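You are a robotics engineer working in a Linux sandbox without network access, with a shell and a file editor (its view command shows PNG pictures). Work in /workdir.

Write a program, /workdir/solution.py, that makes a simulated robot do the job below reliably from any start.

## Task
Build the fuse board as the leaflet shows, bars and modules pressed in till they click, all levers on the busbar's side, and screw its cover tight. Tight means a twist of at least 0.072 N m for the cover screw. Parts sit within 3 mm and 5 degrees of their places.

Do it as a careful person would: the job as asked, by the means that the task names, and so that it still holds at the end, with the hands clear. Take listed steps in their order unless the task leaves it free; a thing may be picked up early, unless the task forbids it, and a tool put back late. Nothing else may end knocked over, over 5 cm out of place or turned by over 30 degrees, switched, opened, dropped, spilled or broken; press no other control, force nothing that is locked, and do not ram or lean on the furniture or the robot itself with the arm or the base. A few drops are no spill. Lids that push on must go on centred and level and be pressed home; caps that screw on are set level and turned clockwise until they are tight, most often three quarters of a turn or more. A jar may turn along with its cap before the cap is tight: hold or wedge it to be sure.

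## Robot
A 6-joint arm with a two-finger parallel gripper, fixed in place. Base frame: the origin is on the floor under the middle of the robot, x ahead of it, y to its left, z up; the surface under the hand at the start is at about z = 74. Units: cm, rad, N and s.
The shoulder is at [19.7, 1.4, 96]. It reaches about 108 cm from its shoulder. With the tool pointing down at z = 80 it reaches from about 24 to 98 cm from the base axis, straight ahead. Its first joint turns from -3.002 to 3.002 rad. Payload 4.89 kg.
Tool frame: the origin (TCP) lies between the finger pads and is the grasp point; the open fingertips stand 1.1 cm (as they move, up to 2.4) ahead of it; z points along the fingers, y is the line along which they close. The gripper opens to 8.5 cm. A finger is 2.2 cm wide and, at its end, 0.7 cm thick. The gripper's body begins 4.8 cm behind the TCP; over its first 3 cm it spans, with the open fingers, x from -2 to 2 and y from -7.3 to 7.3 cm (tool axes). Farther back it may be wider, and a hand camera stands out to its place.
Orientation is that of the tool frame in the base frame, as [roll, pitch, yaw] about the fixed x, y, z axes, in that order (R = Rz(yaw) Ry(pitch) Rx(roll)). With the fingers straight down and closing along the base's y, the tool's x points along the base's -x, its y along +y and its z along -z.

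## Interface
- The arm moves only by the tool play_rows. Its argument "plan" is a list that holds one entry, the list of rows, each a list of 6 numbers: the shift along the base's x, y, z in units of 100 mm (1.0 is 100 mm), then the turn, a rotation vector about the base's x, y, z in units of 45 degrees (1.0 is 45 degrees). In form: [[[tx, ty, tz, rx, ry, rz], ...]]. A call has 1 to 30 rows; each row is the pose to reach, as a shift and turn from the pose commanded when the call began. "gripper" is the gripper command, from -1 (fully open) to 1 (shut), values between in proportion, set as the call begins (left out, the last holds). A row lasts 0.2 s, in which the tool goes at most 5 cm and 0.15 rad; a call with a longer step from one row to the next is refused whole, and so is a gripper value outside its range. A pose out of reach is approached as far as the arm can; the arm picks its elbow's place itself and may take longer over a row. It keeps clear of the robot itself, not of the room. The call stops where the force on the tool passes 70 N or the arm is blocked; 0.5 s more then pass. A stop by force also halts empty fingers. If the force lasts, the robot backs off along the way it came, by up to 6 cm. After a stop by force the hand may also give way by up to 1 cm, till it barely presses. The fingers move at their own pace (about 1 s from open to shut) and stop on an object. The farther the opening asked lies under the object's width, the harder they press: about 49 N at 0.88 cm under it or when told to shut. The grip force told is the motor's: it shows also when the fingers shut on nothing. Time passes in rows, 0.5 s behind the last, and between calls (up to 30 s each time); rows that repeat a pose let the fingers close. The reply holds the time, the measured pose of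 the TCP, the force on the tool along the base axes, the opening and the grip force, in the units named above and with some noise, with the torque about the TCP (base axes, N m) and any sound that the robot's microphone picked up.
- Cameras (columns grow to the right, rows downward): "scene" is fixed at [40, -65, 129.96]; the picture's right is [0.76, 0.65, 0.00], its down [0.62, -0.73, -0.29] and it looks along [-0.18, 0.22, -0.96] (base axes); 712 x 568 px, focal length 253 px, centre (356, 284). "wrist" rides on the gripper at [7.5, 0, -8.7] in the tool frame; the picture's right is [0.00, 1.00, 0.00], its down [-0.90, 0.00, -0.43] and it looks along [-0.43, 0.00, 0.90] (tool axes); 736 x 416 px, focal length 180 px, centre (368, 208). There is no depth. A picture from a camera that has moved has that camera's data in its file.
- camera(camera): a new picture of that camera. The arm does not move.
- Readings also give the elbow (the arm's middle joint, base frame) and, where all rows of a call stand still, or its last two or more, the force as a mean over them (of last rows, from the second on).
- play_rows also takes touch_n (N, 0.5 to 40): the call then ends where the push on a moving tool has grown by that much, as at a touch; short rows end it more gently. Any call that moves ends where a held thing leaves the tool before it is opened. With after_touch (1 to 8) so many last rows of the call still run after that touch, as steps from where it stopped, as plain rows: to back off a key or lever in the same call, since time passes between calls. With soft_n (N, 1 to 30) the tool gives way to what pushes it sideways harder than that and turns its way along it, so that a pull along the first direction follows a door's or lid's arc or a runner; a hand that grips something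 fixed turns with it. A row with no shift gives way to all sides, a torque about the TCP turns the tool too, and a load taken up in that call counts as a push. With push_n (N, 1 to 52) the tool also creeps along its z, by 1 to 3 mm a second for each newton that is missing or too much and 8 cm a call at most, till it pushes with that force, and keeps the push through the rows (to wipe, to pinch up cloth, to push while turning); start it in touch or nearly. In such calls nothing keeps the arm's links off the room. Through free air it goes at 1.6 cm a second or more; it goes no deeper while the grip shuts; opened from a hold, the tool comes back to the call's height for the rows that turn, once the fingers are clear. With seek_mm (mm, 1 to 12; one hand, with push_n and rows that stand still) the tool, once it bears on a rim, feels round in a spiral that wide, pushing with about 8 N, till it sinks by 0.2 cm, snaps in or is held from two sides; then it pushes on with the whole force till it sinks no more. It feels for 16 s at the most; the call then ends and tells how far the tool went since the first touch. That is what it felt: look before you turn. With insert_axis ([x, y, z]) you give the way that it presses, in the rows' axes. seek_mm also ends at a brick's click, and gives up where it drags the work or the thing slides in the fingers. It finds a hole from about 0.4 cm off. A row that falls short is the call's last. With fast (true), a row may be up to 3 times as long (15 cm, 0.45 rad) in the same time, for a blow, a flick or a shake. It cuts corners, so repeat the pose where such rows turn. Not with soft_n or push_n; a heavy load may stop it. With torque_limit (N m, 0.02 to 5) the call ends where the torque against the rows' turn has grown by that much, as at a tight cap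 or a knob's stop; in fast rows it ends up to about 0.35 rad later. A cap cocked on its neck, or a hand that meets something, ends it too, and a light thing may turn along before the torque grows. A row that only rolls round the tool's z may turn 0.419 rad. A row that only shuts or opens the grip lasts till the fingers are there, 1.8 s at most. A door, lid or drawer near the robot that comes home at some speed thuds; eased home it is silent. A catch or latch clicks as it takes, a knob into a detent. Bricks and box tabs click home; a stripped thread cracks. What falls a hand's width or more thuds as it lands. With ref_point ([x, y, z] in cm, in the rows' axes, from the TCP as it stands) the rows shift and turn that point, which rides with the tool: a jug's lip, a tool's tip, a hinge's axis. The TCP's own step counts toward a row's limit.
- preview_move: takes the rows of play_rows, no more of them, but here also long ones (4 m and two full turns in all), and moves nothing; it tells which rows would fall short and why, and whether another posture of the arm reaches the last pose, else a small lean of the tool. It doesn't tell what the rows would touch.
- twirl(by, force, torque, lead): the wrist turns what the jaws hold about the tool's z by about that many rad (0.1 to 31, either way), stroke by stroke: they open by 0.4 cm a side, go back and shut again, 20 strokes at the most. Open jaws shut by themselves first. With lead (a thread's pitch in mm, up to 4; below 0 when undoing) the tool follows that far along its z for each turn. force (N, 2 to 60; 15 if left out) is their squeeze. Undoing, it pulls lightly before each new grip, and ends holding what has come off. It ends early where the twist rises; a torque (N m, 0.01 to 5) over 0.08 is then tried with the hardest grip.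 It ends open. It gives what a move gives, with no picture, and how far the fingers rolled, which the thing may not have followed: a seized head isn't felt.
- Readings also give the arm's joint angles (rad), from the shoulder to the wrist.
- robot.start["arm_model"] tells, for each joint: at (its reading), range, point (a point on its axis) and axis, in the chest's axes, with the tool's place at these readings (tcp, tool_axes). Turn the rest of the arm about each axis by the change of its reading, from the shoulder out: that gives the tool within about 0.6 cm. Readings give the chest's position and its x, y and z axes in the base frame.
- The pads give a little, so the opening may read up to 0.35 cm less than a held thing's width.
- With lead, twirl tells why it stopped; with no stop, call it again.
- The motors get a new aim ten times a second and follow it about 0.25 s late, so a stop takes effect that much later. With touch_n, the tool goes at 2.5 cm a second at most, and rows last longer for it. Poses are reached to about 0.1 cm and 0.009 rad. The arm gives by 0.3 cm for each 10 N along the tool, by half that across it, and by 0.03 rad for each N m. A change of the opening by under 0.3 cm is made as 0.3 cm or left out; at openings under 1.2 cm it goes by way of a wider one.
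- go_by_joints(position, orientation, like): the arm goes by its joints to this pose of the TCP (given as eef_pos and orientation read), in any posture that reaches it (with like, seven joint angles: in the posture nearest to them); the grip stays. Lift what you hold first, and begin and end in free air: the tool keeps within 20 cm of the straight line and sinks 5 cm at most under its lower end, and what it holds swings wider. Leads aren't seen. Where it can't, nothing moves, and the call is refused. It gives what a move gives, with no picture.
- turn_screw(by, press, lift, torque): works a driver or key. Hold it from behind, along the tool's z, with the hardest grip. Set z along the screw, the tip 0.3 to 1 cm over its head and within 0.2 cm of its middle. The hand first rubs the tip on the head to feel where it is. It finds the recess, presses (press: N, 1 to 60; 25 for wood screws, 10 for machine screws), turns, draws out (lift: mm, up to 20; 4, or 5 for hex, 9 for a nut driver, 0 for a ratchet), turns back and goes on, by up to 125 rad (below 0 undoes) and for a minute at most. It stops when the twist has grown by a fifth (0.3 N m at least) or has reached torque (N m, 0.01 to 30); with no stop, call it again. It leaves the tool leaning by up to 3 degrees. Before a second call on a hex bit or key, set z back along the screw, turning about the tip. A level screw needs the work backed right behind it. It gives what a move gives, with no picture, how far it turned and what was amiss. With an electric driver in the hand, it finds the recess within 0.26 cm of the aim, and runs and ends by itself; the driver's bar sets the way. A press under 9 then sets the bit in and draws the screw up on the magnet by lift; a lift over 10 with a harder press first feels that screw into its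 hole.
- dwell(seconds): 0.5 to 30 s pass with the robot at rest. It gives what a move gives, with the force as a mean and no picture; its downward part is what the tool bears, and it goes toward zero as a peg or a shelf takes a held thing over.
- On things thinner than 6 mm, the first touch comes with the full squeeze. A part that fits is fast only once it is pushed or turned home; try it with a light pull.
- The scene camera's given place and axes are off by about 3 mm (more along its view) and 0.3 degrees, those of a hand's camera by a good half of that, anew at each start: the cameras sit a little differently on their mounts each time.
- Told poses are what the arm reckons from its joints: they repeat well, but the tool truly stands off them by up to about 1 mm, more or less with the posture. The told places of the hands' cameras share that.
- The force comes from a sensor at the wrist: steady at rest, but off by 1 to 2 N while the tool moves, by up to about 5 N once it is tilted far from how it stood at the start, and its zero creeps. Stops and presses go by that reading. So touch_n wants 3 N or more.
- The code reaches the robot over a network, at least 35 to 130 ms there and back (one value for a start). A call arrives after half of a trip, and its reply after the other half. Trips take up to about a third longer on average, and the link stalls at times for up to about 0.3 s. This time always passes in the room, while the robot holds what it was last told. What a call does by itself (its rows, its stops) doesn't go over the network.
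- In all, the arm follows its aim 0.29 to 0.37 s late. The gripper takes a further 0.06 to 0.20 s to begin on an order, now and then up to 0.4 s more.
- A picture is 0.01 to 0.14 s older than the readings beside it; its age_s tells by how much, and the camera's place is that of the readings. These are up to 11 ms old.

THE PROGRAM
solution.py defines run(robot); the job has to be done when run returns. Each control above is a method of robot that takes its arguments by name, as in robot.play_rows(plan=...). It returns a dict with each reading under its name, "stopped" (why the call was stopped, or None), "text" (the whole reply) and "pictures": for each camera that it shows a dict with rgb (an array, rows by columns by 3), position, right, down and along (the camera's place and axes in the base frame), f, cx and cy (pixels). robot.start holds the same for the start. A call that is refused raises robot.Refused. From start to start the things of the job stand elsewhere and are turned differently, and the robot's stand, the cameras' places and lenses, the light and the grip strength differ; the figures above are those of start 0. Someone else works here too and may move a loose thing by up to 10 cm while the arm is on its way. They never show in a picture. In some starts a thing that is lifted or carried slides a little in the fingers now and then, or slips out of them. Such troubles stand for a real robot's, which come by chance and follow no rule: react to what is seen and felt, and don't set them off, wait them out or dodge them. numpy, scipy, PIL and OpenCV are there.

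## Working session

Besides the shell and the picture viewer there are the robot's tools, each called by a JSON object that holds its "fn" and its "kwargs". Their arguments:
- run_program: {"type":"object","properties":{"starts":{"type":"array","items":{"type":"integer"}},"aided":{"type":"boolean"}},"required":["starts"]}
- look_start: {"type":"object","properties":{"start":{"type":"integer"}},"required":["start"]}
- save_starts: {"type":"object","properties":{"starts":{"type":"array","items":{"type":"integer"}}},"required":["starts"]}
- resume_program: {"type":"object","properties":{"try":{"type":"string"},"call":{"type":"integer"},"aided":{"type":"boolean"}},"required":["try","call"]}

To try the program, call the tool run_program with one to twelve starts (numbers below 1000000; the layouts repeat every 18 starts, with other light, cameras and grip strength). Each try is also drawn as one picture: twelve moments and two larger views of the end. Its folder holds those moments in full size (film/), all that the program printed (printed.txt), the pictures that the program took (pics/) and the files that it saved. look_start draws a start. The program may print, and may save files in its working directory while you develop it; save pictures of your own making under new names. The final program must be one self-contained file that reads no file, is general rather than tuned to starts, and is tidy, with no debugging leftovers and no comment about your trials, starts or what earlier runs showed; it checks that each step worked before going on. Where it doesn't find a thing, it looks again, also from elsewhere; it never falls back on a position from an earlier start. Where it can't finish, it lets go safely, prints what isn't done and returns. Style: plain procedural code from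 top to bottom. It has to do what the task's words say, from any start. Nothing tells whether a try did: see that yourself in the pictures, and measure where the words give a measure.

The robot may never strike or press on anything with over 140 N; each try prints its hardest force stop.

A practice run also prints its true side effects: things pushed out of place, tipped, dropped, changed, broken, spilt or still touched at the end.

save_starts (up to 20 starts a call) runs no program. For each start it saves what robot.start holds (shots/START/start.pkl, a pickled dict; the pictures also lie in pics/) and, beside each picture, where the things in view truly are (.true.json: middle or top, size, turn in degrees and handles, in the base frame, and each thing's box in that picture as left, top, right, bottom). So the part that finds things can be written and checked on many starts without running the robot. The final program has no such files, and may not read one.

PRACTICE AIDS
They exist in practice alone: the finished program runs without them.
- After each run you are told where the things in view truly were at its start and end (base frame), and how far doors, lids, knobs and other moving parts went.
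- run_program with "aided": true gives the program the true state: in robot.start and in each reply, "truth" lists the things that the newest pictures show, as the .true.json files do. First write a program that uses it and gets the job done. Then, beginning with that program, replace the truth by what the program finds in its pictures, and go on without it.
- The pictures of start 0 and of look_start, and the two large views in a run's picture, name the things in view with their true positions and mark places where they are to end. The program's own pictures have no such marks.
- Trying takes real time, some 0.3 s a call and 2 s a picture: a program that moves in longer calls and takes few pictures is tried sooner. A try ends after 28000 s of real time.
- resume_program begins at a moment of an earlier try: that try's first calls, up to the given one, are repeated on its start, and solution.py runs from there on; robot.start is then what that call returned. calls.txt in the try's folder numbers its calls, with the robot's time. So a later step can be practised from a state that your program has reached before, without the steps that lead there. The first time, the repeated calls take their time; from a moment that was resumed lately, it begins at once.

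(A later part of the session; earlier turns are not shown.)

```bash
cd /workdir && cat src/f_plan.py src/g_moves.py
```

```text
# ---------------------------------------------------------------- choosing grasps and places

TRANSFER_COST = 3.0
DRIVER_LEAN = 31


def add_grasp(kind, T, width, cost, final, lean, grope=False):
    """Lists a tool pose in the thing's frame as a grasp, with the rests in which it keeps the hand off the bench."""
    opening = min(width + 1.6, FULL_OPENING)
    if gap(moved(T, hand(opening)), kind.bulk) < 0.05:
        return
    rests = [-(rest @ T)[2, 2] > np.cos(np.radians(lean + 0.5))
             and all(lowest(moved(rest @ T, hand(w)[:2])) > 0 and lowest(moved(rest @ T, hand(w)[2:])) > 0.25 for w in (width, opening))
             and lowest(moved(rest @ T, hand(width)[2:7])) > 0.8 for rest in kind.rests]
    if any(rests):
        kind.grasps.append(Record(pose=T, width=width, cost=cost, final=final, rests=rests, grope=grope))


def add_grasps(kind, axis, width, centre, angles=range(0, 360, 15), floor=None, cost=0.0, final=False, lean=66):
    """Grasps that close along one of the thing's axes on the centre, coming from the angles given about that axis.
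    The fingertips stop short of the bench in each rest, and of the floor, a height on the thing."""
    for angle in angles:
        back = spin(axis, angle)[:3, 1 if axis == 2 else 2]
        limits = [(rest[2, :3], 0.15 - rest[2, 3]) for rest in kind.rests if rest[2, :3] @ back > 0.3] + [(UP, floor)] * bool(floor)
        for y in (AXES[axis], -AXES[axis]):
            x, tip = np.cross(back, y), centre - 0.9 * back
            for up, level in limits:
                tip = tip + up * max(0, level + PAD * abs(x @ up) - tip @ up)
            T = pose(np.column_stack([x, y, -back]), tip + back * fingertip(width))
            add_grasp(kind, T, width, cost + final * abs(angle) / 15, final, lean)


def list_grasps():
    """All the ways in which each kind of thing may be held. The final ones are those that can fit it."""
    for kind in (MAIN_SWITCH, LEAKAGE_SWITCH, ORANGE_BREAKER, BLUE_BREAKER, GREEN_BREAKER, BLANK):
        width = 2 * kind.bulk[0, 3]
        for aside in (0,) if width > 2 else (-0.5, 0.5) if kind is BLANK else (-0.5,):
            add_grasps(kind, 1, 4.44, (aside, 0, 5.9), [0], 5.0, final=True)
        add_grasps(kind, 1, 4.44, (0, 0, 4.0 if kind is BLANK else 5.6), floor=None if kind is BLANK else 4.85)
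        add_grasps(kind, 0, width, (0, 0, 4.5))
        for end in (-3.5, 3.5) * (kind is not BLANK):
            add_grasps(kind, 2, 4.68, (0, end + np.sign(end) * 0.3, 2.34), cost=1.0)
    add_grasps(BLANK, 2, 6.47, (0, 0, 3.715), cost=1.0)
    for kind in (EARTH_BAR, NEUTRAL_BAR):
        add_grasps(kind, 1, 0.9, (0, 0, 2.45), [0], 1.55, final=True)
        add_grasps(kind, 0, 8.0, (0, 0, 0.9), cost=0.5)
        add_grasps(kind, 1, 1.2, (0, 0, 0.9))
        for along in (-2.5, 0, 2.5):
            add_grasps(kind, 2, 2.4, (along, 0, 1.2), cost=0.2 * abs(along))
    add_grasps(BUSBAR, 1, 1.2, (0, 0, 1.6), [0], 0.75, final=True, lean=90)
    for along in (-5.4, 0, 5.4):
        add_grasps(BUSBAR, 1, 1.2, (along, 0, 0.9), cost=0.2 * abs(along))
        add_grasps(BUSBAR, 2, 2.6, (along, 0, 1.3), cost=0.2 * abs(along))
    add_grasps(ENTRY, 1, 1.38, (0, 0, 2.5), [0], 1.6, final=True)
    add_grasps(ENTRY, 1, 1.38, (0, 0, 1.9))
    add_grasps(ENTRY, 0, 4.6, (0, 0, 1.7))
    add_grasps(COVER, 1, 6.62, (0, 0, 2.0), range(-45, 46, 15), 1.3, final=True)
    add_grasps(DRIVER, 1, 3.26, (0, 0, 15.0), range(-135, -44, 15))
    add_grasps(DRIVER, 1, 3.26, (0, 0, 16.7), [-DRIVER_LEAN], final=True)
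    lying = SCREW.rests[0]
    for lean, turn in [(61, 180), (64, 180)] + [(lean, turn) for lean in (0, 30, -30, 45) for turn in (0, 180)]:
        corner = shift(lying[0, 3] + 0.05 * (lean > 50), 0, 0.04) @ spin(2, turn) @ spin(1, -lean) @ spin(0, 180)
        T = inverse(lying) @ corner @ shift(PAD * np.sign(lean), 0, -fingertip(0.8))
        add_grasp(SCREW, T, 0.8, abs(lean - 64) / 4 * (lean > 50), lean > 50, 66, grope=True)


def spots_for(thing, shun):
    """The roomiest free places on the bench, away from a point to shun if there is one, and a cost for each."""
    low, size = arm.base[:2] - (20, 100), (120, 200)
    x, y = np.meshgrid(np.arange(size[0]) + low[0], np.arange(size[1]) + low[1])
    room = distance_transform_edt(footprints(corners_of(obstacles(thing)), low, size, 1.0) == 0)
    inside, radius = distance_transform_edt(footprints([world.outline], low, size, 1.0)), np.hypot(x - arm.base[0], y - arm.base[1])
    cost = 0.15 * np.maximum(12 - room, 0) + 0.15 * np.maximum(12 - inside, 0) + 0.03 * abs(radius - 66)
    cost[(room < 2.5) | (inside < 5) | (radius > 90)] = np.inf
    if shun is not None:
        cost[np.hypot(x - shun[0], y - shun[1]) < 18] = np.inf
    spots = []
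    while len(spots) < 24 and np.isfinite(cost.min()):
        best = np.unravel_index(cost.argmin(), cost.shape)
        spots.append((shift(x[best], y[best], world.bench), cost[best]))
        cost[np.hypot(x - x[best], y - y[best]) < 5.5] = np.inf
    return spots


def rest_of(thing):
    return int(np.argmax([rest[2, :3] @ thing.pose[2, :3] for rest in thing.kind.rests]))


def room_for_hand(T, width, others):
    """The clearance of the hand and arm at T, and the opening that the fingers have room for."""
    links = np.vstack([arm_outline(T), arm_outline(above(T, hand(width), world.bench + world.headroom))])
    room = min(gap(moved(T, hand(width)), others), gap(links, others) - 1, lowest(links) - world.bench - 1)
    for opening in np.minimum(width + np.array([1.6, 0.9, 0.6 if width < 1 else 0.9]), FULL_OPENING):
        opened = gap(moved(T, hand(opening)), others)
        if opened > 0.5:
            break
    return min(room, opened), opening


def room_for_thing(kind, T, others):
    boxes = moved(T, kind.bulk)
    return min(gap(boxes, others), *[cv2.pointPolygonTest(world.outline, tuple(p), True) - 1 for p in boxes[:, :2]])


def plan(thing, goals=(), fitting=False, shun=None, without=None):
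    """The first transfer of the cheapest way to bring a thing to one of the goals, setting it down and taking it anew as needed.
    Without goals, any free place away from the point to shun will do. Gives None if there is no way."""
    kind, others = thing.kind, obstacles(thing, without)
    usable, final = np.array([g.rests for g in kind.grasps]).T, np.array([g.final for g in kind.grasps])
    rows = [(thing.pose, usable[rest_of(thing)], 0.0)] + [(T, final if fitting else usable[0], 0.0) for T in goals]
    rows += [(spot @ spin(2, yaw) @ rest, usable[k], price) for spot, price in spots_for(thing, shun)
             for k, rest in enumerate(kind.rests) for yaw in range(0, 360, 15) if goals or k == rest_of(thing)]
    places, allowed, prices = map(np.array, zip(*rows))
    tools = places[:, None] @ np.array([g.pose for g in kind.grasps])
    lifted = tools.copy()
    lifted[..., 2, 3] += np.maximum(world.bench + world.headroom + 1 - places[:, 2:3, 3], 4)
    cost = strain(tools) + prices[:, None] / 2 + [g.cost for g in kind.grasps] + world.whim * world.dice.random(allowed.shape)
    cost[~(allowed & reachable(tools) & reachable(lifted))] = np.inf
    ends, openings = np.arange(1, 1 + len(goals) if goals else len(places)), {}
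    while True:
        to_go = np.full(len(places), np.inf)
        to_go[ends] = 0
        for _ in range(4):
            holding = (cost + to_go[:, None]).min(0)
            to_go = np.minimum(to_go, (cost + holding).min(1) + TRANSFER_COST)
        if np.isinf(to_go[0]):
            return None
        path, place = [], 0
        while to_go[place] > 0:
            grasp = (cost[place] + holding).argmin()
            path += [(place, grasp), (place := (cost[:, grasp] + to_go).argmin(), grasp)]
        unchecked = [pair for pair in path if pair not in openings]
        if not unchecked:
            return Record(grasp=kind.grasps[path[0][1]], opening=openings[path[0]], place=places[path[1][0]],
                                   release=openings[path[1]], last=len(path) == 2)
        for place, grasp in unchecked:
            room, openings[place, grasp] = room_for_hand(tools[place, grasp], kind.grasps[grasp].width, others)
            if fitting and place in ends:
                cost[place, grasp] += np.inf if room < 0.1 else 0
            else:
                cost[place, grasp] += np.inf if room < 0.3 else 1.2 * max(0, 1.5 - room)
            if place > len(goals) and room_for_thing(kind, places[place], others) < 1.5:
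                cost[place] = np.inf


def pinches(thing):
    """The tool poses whose pads would meet two opposite faces of a thing as it lies, each with a cost and the thing's width there."""
    boxes, middle, grain = moved(thing.pose, thing.kind.bulk), middle_of(thing), 0.2
    line_up, found = np.arange(-thing.kind.radius - 2, thing.kind.radius + 3.6, grain), []
    for y in thing.pose[:3, :3].T[abs(thing.pose[2, :3]) < 0.8]:
        for angle in range(-60, 61, 15):
            back = rotation_matrix(y * np.radians(angle)) @ unit(UP - y[2] * y)
            plane = middle + line_up[:, None, None] * np.cross(back, y) + line_up[:, None] * back
            faces = [40 - first_hit((plane + 40 * way).reshape(-1, 3), np.tile(-way, (plane.size // 3, 1)), boxes)[0] for way in (y, -y)]
            faces = sliding_window_view(np.reshape(faces, (2, *plane.shape[:2])), (11, 18), (1, 2))[:, ::2, ::2]
            reach = faces.max((3, 4))
            area = (faces > reach[..., None, None] - 0.1).all(0).sum((2, 3)) * grain ** 2
            for i, j in np.argwhere((area > 0.2) & (reach.sum(0) < 8.1)):
                width, tip = reach[:, i, j].sum(), plane[2 * i + 5, 2 * j] - grain / 2 * back + y * (reach[0, i, j] - reach[1, i, j]) / 2
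                cost = 1 / area[i, j] + 0.25 * np.linalg.norm((tip + back - middle)[:2])
                found += [(cost, width, pose(np.column_stack([np.cross(back, way), way, -back]), tip + fingertip(width) * back)) for way in (y, -y)]
    return found


def way_in(T):
    """The steepest direction in the plane of the pads."""
    return unit(UP - T[2, 1] * T[:3, 1])


def room_to_pinch(thing, T, width, others):
    """The clearance of the hand on its way in to a pinch, and the opening that suits it best."""
    body, rooms = moved(thing.pose, thing.kind.bulk), []
    for spare in np.minimum((1.8, 1.1, 0.7, 0.45), FULL_OPENING - width):
        room = min(spare / 2, lowest(moved(T, hand(width))) - world.bench + 0.2, gap(moved(T, hand(width)), others, 1.0))
        for far in (0, 1.5, 3):
            outline = moved(shift(*far * way_in(T)) @ T, hand(width + spare))
            room = min(room, gap(outline, others, 1.0), gap(outline, body, 1.0) + 0.1) if room > -0.1 else room
        rooms.append((room, width + spare))
    return max(rooms)


def ways_to_lay(thing, T, opening):
    """The rests in which a thing held by the tool pose T can be laid on the bench; if there is none, the way it lies now."""
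    kind, outline = thing.kind, moved(inverse(thing.pose) @ T, hand(opening))
    rests = [rest for rest in kind.rests if (rest @ inverse(thing.pose) @ T)[2, 2] < -0.4
             and lowest(moved(rest, outline[:2])) > -0.3 and lowest(moved(rest, outline[2:])) > 0.2]
    as_it_is = pose(thing.pose[:3, :3]) @ pose(place=-kind.middle)
    return rests or [raised(as_it_is, -lowest(moved(as_it_is, np.vstack([kind.bulk, outline]))))], bool(rests)


def place_to_lay(thing, T, opening):
    """A free place on the bench for a thing held by the tool pose T; None if there is none."""
    grasp, others = inverse(thing.pose) @ T, obstacles(thing)
    choices = [(price, spot @ spin(2, yaw) @ rest) for rest in ways_to_lay(thing, T, opening)[0]
               for spot, price in spots_for(thing, None) for yaw in range(0, 360, 30)]
    for _, place in sorted(choices, key=lambda c: c[0] + strain(c[1] @ grasp)):
        if reachable(place @ grasp) and reachable(raised(place @ grasp, world.headroom + 1)):
            if room_for_thing(thing.kind, place, others) > 2 and room_for_hand(place @ grasp, opening, others)[0] > 0.5:
                return place
    return None


def reachable_from_above(T):
    return reachable(T) and reachable(raised(T, max(4, world.bench + world.headroom + 3 - T[2, 3])))


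def best_pinch(thing, others):
    """The best way to take a thing as it lies, with its cost, which is infinite if there is no way."""
    best = Record(cost=np.inf)
    choices = [(cost + strain(T) + world.whim * world.dice.random(), round(width, 2), T) for cost, width, T in pinches(thing)]
    for cost, width, T in sorted(choices, key=lambda c: c[0]):
        if cost < best.cost and gap(moved(T, pads(width + 0.4)), others, 0.1) > -0.05 and reachable_from_above(T):
            cost += 2.0 * (not ways_to_lay(thing, T, width)[1])
            if cost < best.cost and gap(arm_outline(T), others) > 1:
                room, opening = room_to_pinch(thing, T, width, others)
                cost += 8 * max(0, 0.5 - room)
                if room > -0.05 and cost < best.cost:
                    best = Record(cost=cost, tool=T, width=width, opening=opening)
    return best


def plan_nudge(thing):
    """A tool pose that sets the shut fingertips on a thing, the shift that drags it to where it is best taken, and the cost of taking it there."""
    body, others, choices = moved(thing.pose, thing.kind.bulk), obstacles(thing), [Record(cost=np.inf)]
    top = middle_of(thing) + 20 * UP
    top -= min(first_hit(top, -UP[None], body)[0][0], 20) * UP
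    tools = [pose(place=top) @ spin(2, side) @ spin(1, lean) @ tool_down(fingertip(0) * UP, turn)
             for lean in (0, 20, 40) for side in range(0, 360 if lean else 1, 45) for turn in range(0, 360, 15)]
    tools = sorted(filter(reachable_from_above, tools), key=strain)
    for side in range(0, 360, 45):
        steps = [shift(*far * spin(2, heading(world.case.pose[:3, 0]) + side)[:2, 0]) for far in (0, 1, 2, 3, 4)]
        steps = list(takewhile(lambda S: gap(moved(raised(S, 0.15), body), others) > min(0, gap(body, others)) - 0.1, steps))
        for T in tools if len(steps) > 1 else []:
            if all(gap(np.vstack([moved(S @ T, hand(0)), arm_outline(S @ T)]), others) > 0.1 for S in steps):
                after = Record(kind=thing.kind, pose=steps[-1] @ thing.pose)
                choices.append(Record(cost=min(best_pinch(after, others).cost, 30 - len(steps) + 4 * world.dice.random()), tool=T, way=steps[-1]))
                break
    return min(choices, key=lambda choice: choice.cost)


# ---------------------------------------------------------------- picking up and setting down

def hold(thing, grip):
    """Notes what the hand holds, if anything, and its pose in the tool frame."""
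    arm.held, arm.grip, arm.slipped = thing, grip, False
    arm.load = moved(grip, thing.kind.bulk) if thing else NO_BOXES


def height_over(T):
    return arm.at[2, 3] - T[2, 3]


def squeeze(kind, width):
    """Closes the fingers on a thing as hard as carrying it needs; long things need the most. Returns whether they met anything."""
    step = 0.9 if kind.radius > 7 else 0.4
    for opening in np.arange(width - step, -step, -step):
        set_opening(opening, 3)
        if arm.reply["grip_force"] > 15:
            break
    return arm.opening > 0.2


def pick(thing, grasp, opening):
    """Takes a thing off the bench, after a last look at it."""
    set_opening(FULL_OPENING)
    travel(hover(thing.pose @ grasp.pose))
    expected = thing.pose
    if not refit(thing, look()) or distance(expected, thing.pose) > 0.6:
        raise Trouble(f"the {thing.kind.name} is no longer where it was seen")
    T = thing.pose @ grasp.pose
    set_opening(opening)
    settle(raised(T, height_over(T)))
    if not feel(raised(T, 1.8)):
        settle(raised(T, 1.8))
        if not feel(raised(T, 0.4 * grasp.grope), 4, 0.2) and grasp.grope and feel(raised(T, -0.4), 3, 0.05):
            glide(raised(arm.aim, 0.06))
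    if abs(height_over(T)) > 0.35:
        raise Trouble(f"the fingers did not get down beside the {thing.kind.name}")
    x, _, z = np.zeros(3) if grasp.grope else apply(inverse(arm.at), T[:3, 3])
    if not squeeze(thing.kind, grasp.width) or not -0.45 < arm.opening - grasp.width < 0.3:
        set_opening(opening, 2)
        raise Trouble(f"the fingers missed the {thing.kind.name}")
    hold(thing, shift(x, 0, z) @ inverse(grasp.pose))
    if thing.kind is DRIVER and world.home is None:
        world.home = thing.pose
    arm.width, arm.back = arm.opening, Record(place=thing.pose, release=opening, grip=arm.grip)
    glide(raised(arm.aim, 2), 0.5)
    check_hold()


def still_held():
    return arm.held is not None and not arm.slipped and arm.opening > 0.8 * arm.width - 0.2 and arm.reply["grip_force"] > 2


def check_hold():
    if not still_held():
        raise Trouble(f"the {arm.held.kind.name} slipped out of the fingers")


def check_grip(view):
    """Corrects the pose of the held thing in the fingers. A slide is taken for true only if it suits the view much better."""
    check_hold()
    kind, twists = arm.held.kind, np.kron(np.eye(2), arm.at[:3, :3].T)
    if kind in (SCREW, DRIVER):
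        return
    T, share = fit(kind, arm.at @ arm.grip, [view], freedom=twists[:2])
    slid, better = fit(kind, align(kind, T, [view], NO_BOXES, 1.0, twists[::2]), [view], freedom=twists[[0, 1, 2, 4]])
    if max(share, better - 0.1) > 0.4:
        hold(arm.held, inverse(arm.at) @ (slid if better > share + 0.2 else T))


def let_go(opening):
    """Takes the load off the fingers, opens them and lifts the hand clear."""
    arm.held.pose = arm.at @ arm.grip
    hold(None, None)
    play([arm.aim] * 2)
    set_opening(opening, 3)
    glide(raised(arm.aim, 2), 0.5)
    glide(hover(arm.aim))


def put(place, opening, anyway=False):
    """Sets the held thing down on the bench."""
    thing = arm.held
    travel(hover(place @ inverse(arm.grip)))
    check_grip(look())
    T = place @ inverse(arm.grip)
    settle(raised(T, height_over(T)))
    touched = feel(raised(T, 0.8)) or feel(raised(T, -0.6), 3, 0.08)
    check_hold()
    if "out of reach" in arm.reply["text"] or not (anyway or touched and height_over(T) < 0.8):
        raise Trouble(f"the {thing.kind.name} did not come down on the bench")
    glide(raised(arm.aim, 0.05))
    let_go(opening)
    thing.pose = shift(*(thing.pose - place)[:2, 3]) @ place


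def set_back():
    """Puts the held thing down where it was taken from."""
    glide(hover(arm.aim), 1.0)
    if arm.held.kind is DRIVER and degrees_between(arm.grip, arm.back.grip) > 5:
        locate(world.case)
        swivel(DRIVER_LEAN)
    put(arm.back.place, arm.back.release, anyway=True)


def pinch(thing, grasp):
    """Grips a thing where it lies, and notes a free place to set it down."""
    T, place = grasp.tool, place_to_lay(thing, grasp.tool, grasp.opening)
    if place is None:
        raise Trouble(f"there is no free place for the {thing.kind.name}")
    start = shift(*3 * way_in(T)) @ T
    set_opening(grasp.opening)
    travel(hover(start))
    settle(raised(start, height_over(start)))
    if not feel(start):
        settle(start)
        if feel(shift(*-(0.8 if thing.kind is SCREW else 0.2) * way_in(T)) @ T, 3, 0.1):
            glide(raised(arm.aim, 0.06))
    if height_over(T) > 0.7:
        raise Trouble(f"the fingers did not get down beside the {thing.kind.name}")
    if not squeeze(thing.kind, grasp.width):
        set_opening(grasp.opening, 2)
        raise Trouble(f"the fingers missed the {thing.kind.name}")
    hold(thing, inverse(arm.at) @ thing.pose)
    arm.width, arm.back = arm.opening, Record(place=place, release=grasp.opening, grip=arm.grip)


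def nudge(thing, drag):
    """Drags a thing a little way with the fingertips, out of a spot where it is hard to take."""
    if np.isinf(drag.cost):
        raise Trouble(f"there is no way to take the {thing.kind.name}")
    set_opening(0)
    travel(raised(drag.tool, 3))
    if feel(raised(drag.tool, -1), 3, 0.1):
        feel(drag.way @ arm.aim, 10, 0.2)
    glide(raised(arm.aim, 2), 0.5)
    glide(hover(arm.aim))
    thing.pose = raised(drag.way @ thing.pose, 0.15)


def rescue(thing):
    """Brings a thing that the usual grasps can't take to a free place, or at least to a better one."""
    grasp = best_pinch(thing, obstacles(thing))
    doubt = grasp.cost + 30 * (world.whim * world.dice.random() > 0.6)
    if doubt > 8 and (drag := plan_nudge(thing)).cost + 3 <= doubt:
        nudge(thing, drag)
        return
    pinch(thing, grasp)
    glide(raised(arm.aim, 0.2))
    if feel(raised(arm.aim, 3), 10 if thing.kind is COVER else 7, 0.2):
        glide(thing.pose @ inverse(arm.grip), 0.3)
        let_go(grasp.opening)
        raise Trouble(f"the {thing.kind.name} is stuck")
    set_back()


def recover():
    """Gets the hand empty and clear after a trouble, and looks for what has slipped out of it."""
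    for _ in range(3):
        try:
            if still_held():
                set_back()
        except Trouble as trouble:
            print(f"Trouble: {trouble}.")
    lost = arm.held
    if still_held():
        feel(raised(arm.at, -30))
    if lost:
        let_go(arm.width + 1.0)
    glide(hover(arm.aim), 1.0)
    if lost:
        find_again(lost)


def make_room(thing, goals, fitting):
    """Moves a loose part that alone keeps a thing from being taken. Returns whether there was one."""
    place = middle_of(thing)
    parts = [t for t in world.things if t is not thing and t.kind.grasps and t.kind is not DRIVER and not astray(t)]
    for part in sorted(parts, key=lambda t: np.linalg.norm(middle_of(t) - place))[:6]:
        if plan(thing, goals, fitting, without=part):
            locate(part)
            transfer = plan(part, shun=place)
            if transfer:
                pick(part, transfer.grasp, transfer.opening)
                put(transfer.place, transfer.release)
                locate(part)
                return True
    return False


def fetch(thing, goals, fitting):
    """Takes a thing up with a grasp that brings it to one of the goals, turning it over on the way as needed."""
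    for _ in range(9):
        locate(thing)
        check_around(middle_of(thing))
        transfer = not astray(thing) and plan(thing, goals, fitting)
        if not transfer:
            if astray(thing) or not make_room(thing, goals, fitting):
                rescue(thing)
            continue
        pick(thing, transfer.grasp, transfer.opening)
        if transfer.last:
            return transfer
        put(transfer.place, transfer.release)
    raise Trouble(f"the {thing.kind.name} could not be turned the right way")
```

```bash
cd /workdir && cat src/h_fit.py src/i_screw.py src/z_run.py; cat exp/trace.py
```

```text
# ---------------------------------------------------------------- fitting the parts

def step_of(kind, place, turns, rim, clicks=True, beside=0.0):
    """A part's place in the case, the turns about it that are as good, and how much higher the part rests when it misses its seat.
    Down to the height beside, it keeps a little off its neighbour."""
    return Record(kind=kind, site=shift(*place), turns=turns, rim=rim, clicks=clicks, beside=beside)


EITHER_WAY = (0, 180)
COVER_TOP, SCREW_X = 7.7, 11.7
STEPS = [step_of(BUSBAR, (-1.8, -6.6, 3.25), EITHER_WAY, 0.45),
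         step_of(NEUTRAL_BAR, (5.6, 6.6, 3.25), EITHER_WAY, 0.45),
         step_of(EARTH_BAR, (-5.6, 6.6, 3.25), EITHER_WAY, 0.45),
         *[step_of(ENTRY, (x, 9.865, 4.0), EITHER_WAY, 2.8, clicks=False) for x in (6, -6)],
         *[step_of(kind, (x, 0, 2.5), [0], 0.54, beside=1.2) for kind, x in (
             (MAIN_SWITCH, 8.12), (LEAKAGE_SWITCH, 4.53), (ORANGE_BREAKER, 1.85), (ORANGE_BREAKER, 0.05), (BLUE_BREAKER, -1.75),
             (BLUE_BREAKER, -3.55), (GREEN_BREAKER, -5.35), (GREEN_BREAKER, -7.15))],
         step_of(BLANK, (-9.0, 0, 2.5), EITHER_WAY, 0.54, beside=2.6),
         step_of(COVER, (0, 0, 6.6), [0], 0.6, clicks=False),
         *[step_of(SCREW, (x, 0, COVER_TOP + 1.0), range(0, 360, 15), 0.6, clicks=False) for x in (SCREW_X, -SCREW_X)]]
TAPS = sorted(((0.13 * (i + j % 2 / 2), 0.11 * j) for i in range(-4, 4) for j in range(-3, 4)), key=lambda o: np.hypot(*o))[:31]


def along_case(T, x, y=0.0):
    return shift(*world.case.pose[:3, :2] @ (x, y)) @ T


def tap(T, newtons):
    """Takes the held thing over the tool pose T and lowers it till it touches. Gives the height reached."""
    settle(raised(T, arm.aim[2, 3] - T[2, 3]))
    feel(raised(T, -0.6), newtons, 0.1)
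    check_hold()
    return height_over(T)


def is_fast(lift):
    """Lifts the held thing. Returns whether something holds it back."""
    fast = feel(raised(arm.aim, lift), 5, 0.1)
    if fast:
        glide(raised(arm.aim, -0.1))
    return fast


def press(most):
    """Grips hard and pushes down step by step, till it clicks or the force is reached, then eases off. Returns whether it clicked."""
    set_opening(0, 4)
    arm.heard, start, force = "", arm.at, arm.force[2]
    while arm.force[2] - force < most and height_over(start) > -0.8 and "snap" not in arm.heard:
        if not play([raised(arm.aim, -0.2)] * 3):
            break
    glide(raised(arm.aim, max(0, height_over(arm.aim) - 0.05)), 0.3)
    return "snap" in arm.heard


def click_in(step, T):
    """Feels for the rim beside the seat, then for a spot where the part sinks under the rim, and presses it there."""
    newtons, start = 9 if step.beside else 4, arm.aim
    for x in (0, -0.1, 0.1, -0.2, 0.2):
        rim = tap(along_case(T, x, 0.5), newtons)
        if rim < step.rim + 0.7:
            break
        glide(raised(arm.aim, start[2, 3] - arm.aim[2, 3]), 0.5)
    else:
        return False
    for dx, y in dict.fromkeys((dx * (not step.beside), y) for dx, y in TAPS):
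        glide(raised(arm.aim, max(rim, step.rim) + 0.35 - height_over(T)), 0.5)
        height = tap(along_case(T, x + dx, y), newtons)
        if height < rim - 0.18 and (press(52) or is_fast(0.4)):
            return True
        rim = max(rim, height) if height < step.rim + 0.3 else rim
    return False


def slide_in(step, T):
    """Feels for a spot where the part sinks into its place, and makes sure that it is all the way down."""
    for x, y in TAPS:
        if tap(along_case(T, x, y), 4) < step.rim and step.kind is not SCREW:
            press(15)
        if height_over(T) < (-0.15 if step.kind is SCREW else 0.35):
            return True
        glide(raised(arm.aim, max(0.3, step.rim - height_over(T))), 0.5)
    return False


def seat(step, T):
    """Lowers the held part towards the tool pose T and brings it home."""
    start = along_case(T, -0.25 * bool(step.beside))
    settle(raised(start, height_over(T)))
    if feel(raised(start, max(step.beside, step.rim + 1.0))):
        glide(raised(arm.aim, 0.4))
    if not (click_in if step.clicks else slide_in)(step, T):
        raise Trouble(f"the {step.kind.name} did not go into its place")


def head_height(step):
    """Feels with the shut fingers how far the screw at this step's hole stands up from the cover."""
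    heights = []
    set_opening(0)
    for y in (5.5, 0):
        place = apply(world.case.pose, (step.site[0, 3], y, COVER_TOP))
        T = tool_down(place + fingertip(0) * UP, heading(arm.base - place))
        travel(raised(T, 2))
        settle(raised(T, 2))
        feel(raised(T, -0.5), 3, 0.08)
        heights.append(height_over(T))
        glide(raised(T, 2), 0.5)
    glide(hover(arm.aim))
    return heights[1] - heights[0]


def screw_stands(step):
    return 0.15 < head_height(step) < 1.05


def sits_in(step, thing):
    """Whether a part lies in its seat already, as it may after a fall."""
    sites = [world.case.pose @ step.site @ spin(2, turn) for turn in step.turns]
    return any(distance(thing.pose, T) < 0.35 and degrees_between(thing.pose, T) < 5 for T in sites)


def carry_in(step, thing):
    """Fetches a part and brings it home in its seat."""
    case = world.case
    transfer = fetch(thing, [case.pose @ step.site @ spin(2, turn) for turn in step.turns], True)
    site = inverse(case.pose) @ transfer.place
    travel(hover(transfer.place @ inverse(arm.grip)))
    view = look()
    check_grip(view)
    if not refit(case, view):
        raise Trouble("the case is no longer where it was seen")
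    seat(step, case.pose @ site @ inverse(arm.grip))
    let_go(transfer.release)


def press_in(thing, grasp):
    """Presses home a part that lies in its seat."""
    pinch(thing, grasp)
    if not (press(52) or is_fast(0.4)):
        raise Trouble(f"the {thing.kind.name} did not click")
    let_go(grasp.opening)


def install(step):
    """Puts a part into its place in the case."""
    case, thing = world.case, thing_of(step.kind)
    if world.whim:
        locate(case)
    if step.clicks and sits_in(step, thing) and np.isfinite((grasp := best_pinch(thing, obstacles(thing))).cost):
        press_in(thing, grasp)
    else:
        carry_in(step, thing)
    forget(thing)
    blocks = [(colour, bounds + step.site[:3, 3]) for colour, bounds in step.kind.blocks]
    case.kind = kind_of("case", case.kind.blocks + blocks, [UPRIGHT], CASE.grain)


def set_screw(step):
    """Stands a screw in its hole. After a trouble, feels first whether one has dropped into it."""
    def screws_at_hole():
        return [t for t in world.things if t.kind is SCREW and np.linalg.norm(middle_of(t) - apply(world.case.pose, step.site[:3, 3])) < 2]

    if world.whim:
        locate(world.case)
    if not world.whim or any(abs(t.pose[2, 2]) < 0.5 for t in screws_at_hole()) or not screw_stands(step):
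        screw = thing_of(SCREW)
        carry_in(step, screw)
        forget(screw)
        if not screw_stands(step):
            raise Trouble("the screw does not stand in its hole")
    for screw in screws_at_hole():
        forget(screw)


# ---------------------------------------------------------------- driving the screws

TIGHT = 0.072


def driver_pivot():
    """The point between the pads that the held screwdriver's axis passes through, in the tool frame."""
    return np.array([0, 0, fingertip(arm.width) - 0.9])


def hold_driver(tip, length):
    """Notes that the held screwdriver points at a place in the tool frame, and how far its tip is from the pivot."""
    back = unit(driver_pivot() - tip)
    x = unit(np.cross(arm.grip[:3, 1], back))
    hold(arm.held, pose(np.column_stack([x, np.cross(back, x), back]), driver_pivot() - length * back))


def driver_length():
    return np.linalg.norm(arm.grip[:3, 3] - driver_pivot())


def driver_lean():
    return np.degrees(np.arctan2(-arm.grip[0, 2], -arm.grip[2, 2]))


def see_tip(view):
    """Corrects the screwdriver's grip from the end of its shaft, a thin dark line before the pale cover."""
    left, top = np.int32(project(view, apply(arm.at, arm.grip[:3, 3]))) - (20, 22)
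    light = cv2.resize(view.rgb[top:top + 38, left:left + 41].mean(2), None, fx=4, fy=4, interpolation=cv2.INTER_CUBIC)
    dark = 1 - light / cv2.morphologyEx(light, cv2.MORPH_CLOSE, np.ones((1, 33)))
    middle = 48 + gaussian_filter1d(dark[-32:].sum(0), 4)[48:-48].argmax()
    dark *= (abs(np.arange(dark.shape[1]) - middle) < 14) & (dark > 0.08)
    labels = cv2.connectedComponents(np.uint8(dark > 0))[1]
    shaft = dark * (labels == np.bincount(labels.ravel(), dark.ravel()).argmax())
    rows = np.flatnonzero(shaft.any(1))
    if len(rows) < 16 or rows[0] == 0:
        raise Trouble("the screwdriver's tip was not seen")
    end = np.argmax(shaft.max(1) > 0.5 * shaft[rows[0]:rows[0] + 14].max())
    column = np.average(np.arange(shaft.shape[1]), weights=shaft[end:end + 14].sum(0))
    eye = inverse(arm.at) @ eye_of(view)
    way, off = unit(rays(view, left + (column - 1.5) / 4, top + (end - 1.5) / 4) @ arm.at[:3, :3]), eye[:3, 3] - driver_pivot()
    far = np.sqrt((way @ off) ** 2 - off @ off + driver_length() ** 2) - way @ off
    hold_driver(eye[:3, 3] + far * way, driver_length())


def over_cover(x, y, height):
    """The tool pose that holds the screwdriver upright so high over a spot of the cover, with the camera on the robot's side."""
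    tip = apply(world.case.pose, (x, y, COVER_TOP + height))
    turn = tool_down(tip, heading(arm.base - tip))[:3, :3]
    turn = Rotation.align_vectors(UP, turn @ arm.grip[:3, 2])[0].as_matrix() @ turn
    return pose(turn, tip - turn @ arm.grip[:3, 3])


def stand_on_cover():
    """Sets the screwdriver upright on the plain half of the cover, and so finds where its tip is."""
    check_hold()
    settle(over_cover(0, 6.8, 3))
    view = look()
    see_tip(view)
    if not refit(world.case, view):
        raise Trouble("the case is no longer where it was seen")
    T = over_cover(0, 6.8, 0)
    settle(raised(T, 2.5))
    if not feel(raised(T, -2), 4, 0.15):
        raise Trouble("the screwdriver did not meet the cover")
    hold_driver(arm.grip[:3, 3], driver_length() + height_over(T))


def swivel(lean):
    """Lets the screwdriver turn between the loosened fingers, its tip on the cover, till it leans so many degrees off the tool's axis."""
    if distance(arm.aim, over_cover(0, 6.8, 3)) > 14:
        travel(over_cover(0, 6.8, 3))
    for _ in range(4):
        stand_on_cover()
        turn, pivot = driver_lean() - lean, pose(place=driver_pivot())
        if abs(turn) < 1.2:
            break
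        set_opening(arm.opening - 0.28, 3)
        glide(raised(arm.aim, -0.55), 0.3)
        start, upright = arm.aim, arm.at @ arm.grip
        play([start @ pivot @ spin(1, a) @ inverse(pivot) for a in np.linspace(0, turn, 3 + int(abs(turn) / 2))])
        set_opening(0, 3)
        hold_driver(apply(inverse(arm.at), upright[:3, 3]), driver_length())
        glide(raised(arm.aim, 2), 0.5)
    glide(raised(arm.aim, 2), 0.5)


def drive(x):
    """Turns one screw till it is tight, with its head down on the cover. Where the tip finds no hold, takes aim anew."""
    for miss in TAPS[:5]:
        swivel(0)
        T, beside = along_case(over_cover(x, 0, 0), *miss), over_cover(x, 5, 2.5)
        glide(beside)
        glide(raised(T, 2.5), 1.0)
        height = 0.45
        for _ in range(12):
            settle(raised(T, height + 0.95))
            note(arm.robot.turn_screw(by=60, press=10, lift=4, torque=3 * TIGHT))
            arm.aim, height, length = arm.at, height_over(T), driver_length()
            stuck, idle = "twist" in str(arm.reply["stopped"]), arm.reply["turned"] < 0.5
            check_hold()
            glide(raised(arm.aim, 0.95), 0.5)
            if stuck or idle or height < -0.35:
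                break
        glide(raised(T, 2.5), 1.0)
        glide(beside, 1.0)
        stand_on_cover()
        heights = height, height - (driver_length() - length)
        glide(raised(arm.aim, 2.5), 0.5)
        if max(heights) < -0.3:
            raise Trouble("the screwdriver found no screw in the hole")
        if stuck and min(heights) < 0.35:
            return
    raise Trouble("a screw did not get tight")


def tighten(loose):
    """Takes the screwdriver up, turns it in line with the tool, and drives home the screws that the list names."""
    locate(world.case)
    if astray(thing_of(DRIVER)):
        rescue(thing_of(DRIVER))
    for step in loose if world.whim else []:
        set_screw(step)
    if loose:
        fetch(thing_of(DRIVER), [world.case.pose @ shift(0, 6.8, COVER_TOP + 3) @ spin(2, turn) for turn in range(0, 360, 15)], True)
        while loose:
            drive(loose[0].site[0, 3])
            del loose[0]
        set_back()
        locate(world.case)
    loose += [step for step in STEPS[-2:] if not 0.15 < head_height(step) < 0.48]
    if loose:
        raise Trouble("a screw's head is not down on the cover")


def put_back():
    """Brings the screwdriver to where it lay at first."""
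    driver = thing_of(DRIVER)
    locate(driver)
    for _ in range(3):
        if np.linalg.norm(middle_of(driver) - apply(world.home, DRIVER.middle)) < 2.5 and degrees_between(driver.pose, world.home) < 15:
            return
        transfer = fetch(driver, [world.home], False)
        put(transfer.place, transfer.release)
        locate(driver)
    raise Trouble("the screwdriver does not stay in its place")


def begin(robot):
    arm.robot, arm.heard = robot, ""
    hold(None, None)
    list_grasps()
    arm.base = np.array(robot.start["chest position"]) + 6 * np.array(robot.start["chest axes"][0])
    note(robot.start)
    arm.aim = arm.at
    world.bench, world.headroom, world.things, world.album, world.home = 74.0, 20.0, [], [], None
    world.whim, world.dice = 0.0, np.random.default_rng(0)
    world.mount = {"wrist": np.eye(4), "scene": np.eye(4)}
    world.tints = {"wrist": [], "scene": []}
    world.views = [view_of(camera, picture) for camera, picture in robot.start["pictures"].items()]
    swing = np.degrees(-1.5 - joints_for(arm.at)[0])
    if swing > 0:
        play([swung(arm.aim, arm.base, a) for a in np.linspace(0, swing, int(swing / 3) + 2)[1:]])


def persist(job, *details):
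    """Does a job, trying again in a slightly different way after each trouble. Returns whether it got done."""
    for attempt in range(8):
        world.whim = 0.3 * attempt
        try:
            if attempt:
                recover()
            if attempt < 7:
                job(*details)
                return True
        except Trouble as trouble:
            print(f"Trouble: {trouble}.")
    return False


def run(robot):
    begin(robot)
    jobs = [("finding the parts", survey)]
    for step in STEPS:
        name = f"fitting the {step.kind.name}"
        jobs += [(name, picture_case), (name, set_screw if step.kind is SCREW else install, step)]
    name = "tightening the screws"
    jobs += [(name, picture_case), (name, tighten, STEPS[-2:]), ("putting the screwdriver back", put_back)]
    while jobs and persist(*jobs[0][1:]):
        del jobs[0]
    if jobs:
        print("Not done: " + ", ".join(dict.fromkeys(name for name, *_ in jobs)) + ".")
    else:
        print("The fuse board is built, its cover is screwed tight, and the screwdriver is back in its place.")


import pickle, time, traceback, sys
LOG = Record(share=0, shares=[], n=0, truth=None, calls=0, file=open('log.txt','w'), t0=time.time(), depth=0)
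def log(*a): print(f"{LOG.calls:4d} {'  '*LOG.depth}", *a, file=LOG.file, flush=True)
def fmt(T): return f"{T[:3,3].round(2)} yaw {heading(T[:3,0]):.1f} up {T[2,:3].round(2)}"
def state(name):
    pickle.dump(dict(things=[(t.kind.name,t.pose,getattr(t,'score',1)) for t in world.things],outline=getattr(world,'outline',None),mount=world.mount['wrist'],tints=world.tints,bench=world.bench,
        base=arm.base,more=dict(home=world.home),calls=LOG.calls,blocks=world.case.kind.blocks if hasattr(world,'case') else None),open(name,'wb'))
def look(camera="wrist"):
    r = arm.robot.camera(camera=camera); p = r["pictures"][camera]; LOG.n += 1; LOG.calls += 1; LOG.truth = r.get('truth')
    d = {k: v for k, v in p.items() if k != 'rgb'}
    d.update(png=cv2.imencode('.png', p['rgb'])[1], cam=camera, at=arm.at, opening=arm.opening, load=arm.load, mount=world.mount['wrist'], truth=r.get('truth'),
             tints=world.tints, things=[(t.kind.name, t.pose) for t in world.things], held=arm.held and (arm.held.kind.name, arm.grip))
    pickle.dump(d, open(f'view_{LOG.n:03d}.pkl', 'wb'))
    world.view = view_of(camera, p); world.view.n = LOG.n
    return world.view
def err(kind,T):
    if not LOG.truth: return ''
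    c=apply(T,kind.middle if kind.name!='case' else CASE.middle); m=[q for q in LOG.truth if kind.name in q['name'] and (kind.name!='cover' or 'screw' not in q['name'])]
    if not m: return ''
    q=min(m,key=lambda q:np.linalg.norm(c-q['centre'])); return f"err {(c-q['centre']).round(2)} tyaw {q.get('yaw')} tilt {q.get('tilt')}"
_note=note
def note(reply):
    LOG.calls+=1; _note(reply)
    extra=[l for l in reply['text'].split('\n') if l.startswith('heard')]
    if getattr(LOG,'verbose',0) or extra or (reply.get('stopped') and 'as was asked' not in reply['stopped']) or 'out of reach' in reply['text']: log('   .',arm.at[:3,3].round(2),'F',arm.force,'w',arm.opening,reply.get('stopped'),extra)
def traced(name,show):
    f=globals()[name]
    def g(*a,**k):
        LOG.depth+=1
        try: r=f(*a,**k)
        except Trouble as e: LOG.depth-=1; log(name,'TROUBLE',e); raise
        LOG.depth-=1; s=show(r,*a,**k)
        if s: log(name,s)
        return r
    globals()[name]=g
_find=find
def find(kind,*a):
    r=_find(kind,*a); log('find',kind.name,[(round(float(s),2),T[:2,3].round(1).tolist()) for s,T in r]); return r
_fit=fit
def fit(*a,**k):
    r=_fit(*a,**k); LOG.share=round(float(r[1]),2); LOG.shares=getattr(LOG,'shares',[])[-30:]+[LOG.share]; return r
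traced('confirm',lambda r,t,T,*a: f"{t.kind.name} {r} view {LOG.n} {fmt(t.pose)} {err(t.kind,t.pose)}")
_refit=refit
def refit(t,v,*a):
    T=t.pose; r=_refit(t,v,*a); log('refit',t.kind.name,r,LOG.share,'view',LOG.n,'moved',(t.pose-T)[:2,3].round(2),round(degrees_between(t.pose,T),1),err(t.kind,t.pose)); return r
_check_grip=check_grip
def check_grip(v):
    g=arm.grip; _check_grip(v); log('grip',LOG.shares[-2:],'view',LOG.n,'changed',(apply(arm.grip,arm.held.kind.middle)-apply(g,arm.held.kind.middle)).round(2),round(degrees_between(arm.grip,g),1),err(arm.held.kind,arm.at@arm.grip))
_check_around=check_around
def check_around(p):
    LOG.shares=[]; r=_check_around(p); log('neighbours',LOG.shares[:14],r); return r
def tfmt(r): return r and f"last {r.last} w {r.grasp.width} back {(-r.grasp.pose[:3,2]).round(2)} open {r.opening:.1f}/{r.release:.1f} to {fmt(r.place)} q {joints_for(r.place@r.grasp.pose).round(1)}"
traced('plan',lambda r,t,*a,**k: f"{t.kind.name} {tfmt(r)}")
traced('pick',lambda r,t,g,o: f"{t.kind.name} w {arm.opening} grip {arm.reply['grip_force']}")
traced('put',lambda r,*a,**k: "done")
_feel=feel
def feel(T,*a):
    r=_feel(T,*a)
    if r and sys._getframe(1).f_code.co_name!='tap': log('  touch',round(height_over(T),2),'over aim; z',round(arm.at[2,3]-world.bench,2),'F',arm.force)
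    return r
traced('seat',lambda r,s,T: f"{s.kind.name} h {height_over(T):.2f} off {(world.case.pose[:3,:2].T@(arm.at-T)[:3,3]).round(2)}")
traced('press',lambda r,*a: f"{r} z {arm.at[2,3]-world.bench:.2f}")
traced('tap',lambda r,T,*a: f"{r:.2f} at {apply(inverse(world.case.pose),apply(arm.at@arm.grip,(0,0,0))).round(2)} F {arm.force}")
traced('recover',lambda r: "done")
def after(r,*a):
    state(f'state_{LOG.calls-1:04d}.pkl'); return f"DONE {a[0].kind.name if a and hasattr(a[0],'kind') else ''} t {arm.reply['t']:.0f} real {time.time()-LOG.t0:.0f} cpu {time.process_time():.0f}"
traced('install',after); traced('set_screw',after); traced('survey',after)

def gfmt(): b=arm.grip[:3,2]; return f"tip {arm.grip[:3,3].round(2)} lean {np.degrees(np.arctan2(-b[0],-b[2])):.1f} len {driver_length():.2f} w {arm.opening} view {LOG.n}"
traced('see_tip',lambda r,*a: gfmt()); traced('stand_on_cover',lambda r: gfmt()); traced('swivel',lambda r,*a: gfmt())
traced('drive',lambda r,*a: 'done'); traced('tighten',lambda r,*a: after(r)); traced('put_back',lambda r,*a: after(r)); traced('head_height',lambda r,*a: f"{r:.2f}")
_note2=note
def note(reply):
    tq=getattr(arm,'reply',reply)['torque'][2]; _note2(reply)
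    if 'turned' in reply and arm.held: log(f"screw turned {reply['turned']} twist {reply['torque'][2]-tq:.2f} tip",apply(inverse(world.case.pose)@arm.at,arm.grip[:3,3]).round(2),reply['stopped'],f"real {time.time()-LOG.t0:.0f}")
_persist=persist
def persist(job,*d):
    n=[0]
    def job2(*d):
        n[0]+=1
        if time.time()-LOG.t0>8000 or getattr(LOG,'lost',0)>=2: raise SystemError('gave up (debug)')
        try: return job(*d)
        except Trouble as e: LOG.lost=getattr(LOG,'lost',0)+('was not found' in str(e)); raise
    return _persist(job2,*d)

def cfmt(t): return f"{apply(inverse(world.case.pose),middle_of(t)).round(1)} tilt {np.degrees(np.arccos(np.clip(t.pose[2,2],-1,1))):.0f}"
_clues_in=clues_in
def clues_in(v,o,b=None):
    c=_clues_in(v,o,b); c.ids=(getattr(v,'n',None),b and b.n,b and b.case); return c
_any_pose=any_pose
def any_pose(kind,guess,clues,low,high,others):
    T,s=_any_pose(kind,guess,clues,low,high,others); LOG.any=getattr(LOG,'any',0)+1
    pickle.dump(dict(kind=kind.name,guess=guess,ids=[c.ids for c in clues],low=low,high=high,others=others,T=T,score=s,case=world.case.pose),open(f'any_{LOG.any}.pkl','wb')); state(f'astate_{LOG.any}.pkl')
    log('any',LOG.any,kind.name,'case' if clues[0].ids[1] else 'bench',len(clues),f'score {s:.2f}',cfmt(Record(kind=kind,pose=T)),err(kind,T)); return T,s
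_refit_case=refit_case
def refit_case(views):
    T=world.case.pose; r=_refit_case(views); log('album',len(views),r,LOG.shares[-2:],'view',LOG.n,'moved',(world.case.pose-T)[:2,3].round(2),round(degrees_between(world.case.pose,T),1),err(world.case.kind,world.case.pose)); return r
traced('find_again',lambda r,t: f"{t.kind.name} {r} astray {astray(t)} {cfmt(t)}")
traced('pinch',lambda r,t,g: f"{t.kind.name} cost {g.cost:.1f} open {g.opening:.1f} lean {np.degrees(np.arccos(-g.tool[2,2])):.0f} h {height_over(g.tool):.2f} w {arm.opening}")
traced('nudge',lambda r,t,d: f"{t.kind.name} cost {d.cost:.1f} by {(world.case.pose[:3,:2].T@d.way[:3,3]).round(1)}")
traced('rescue',lambda r,t: f"{t.kind.name} done astray {astray(t)}"); traced('press_in',lambda r,*a:'done'); traced('seek_everywhere',lambda r,t: f"{t.kind.name} {r}")
```

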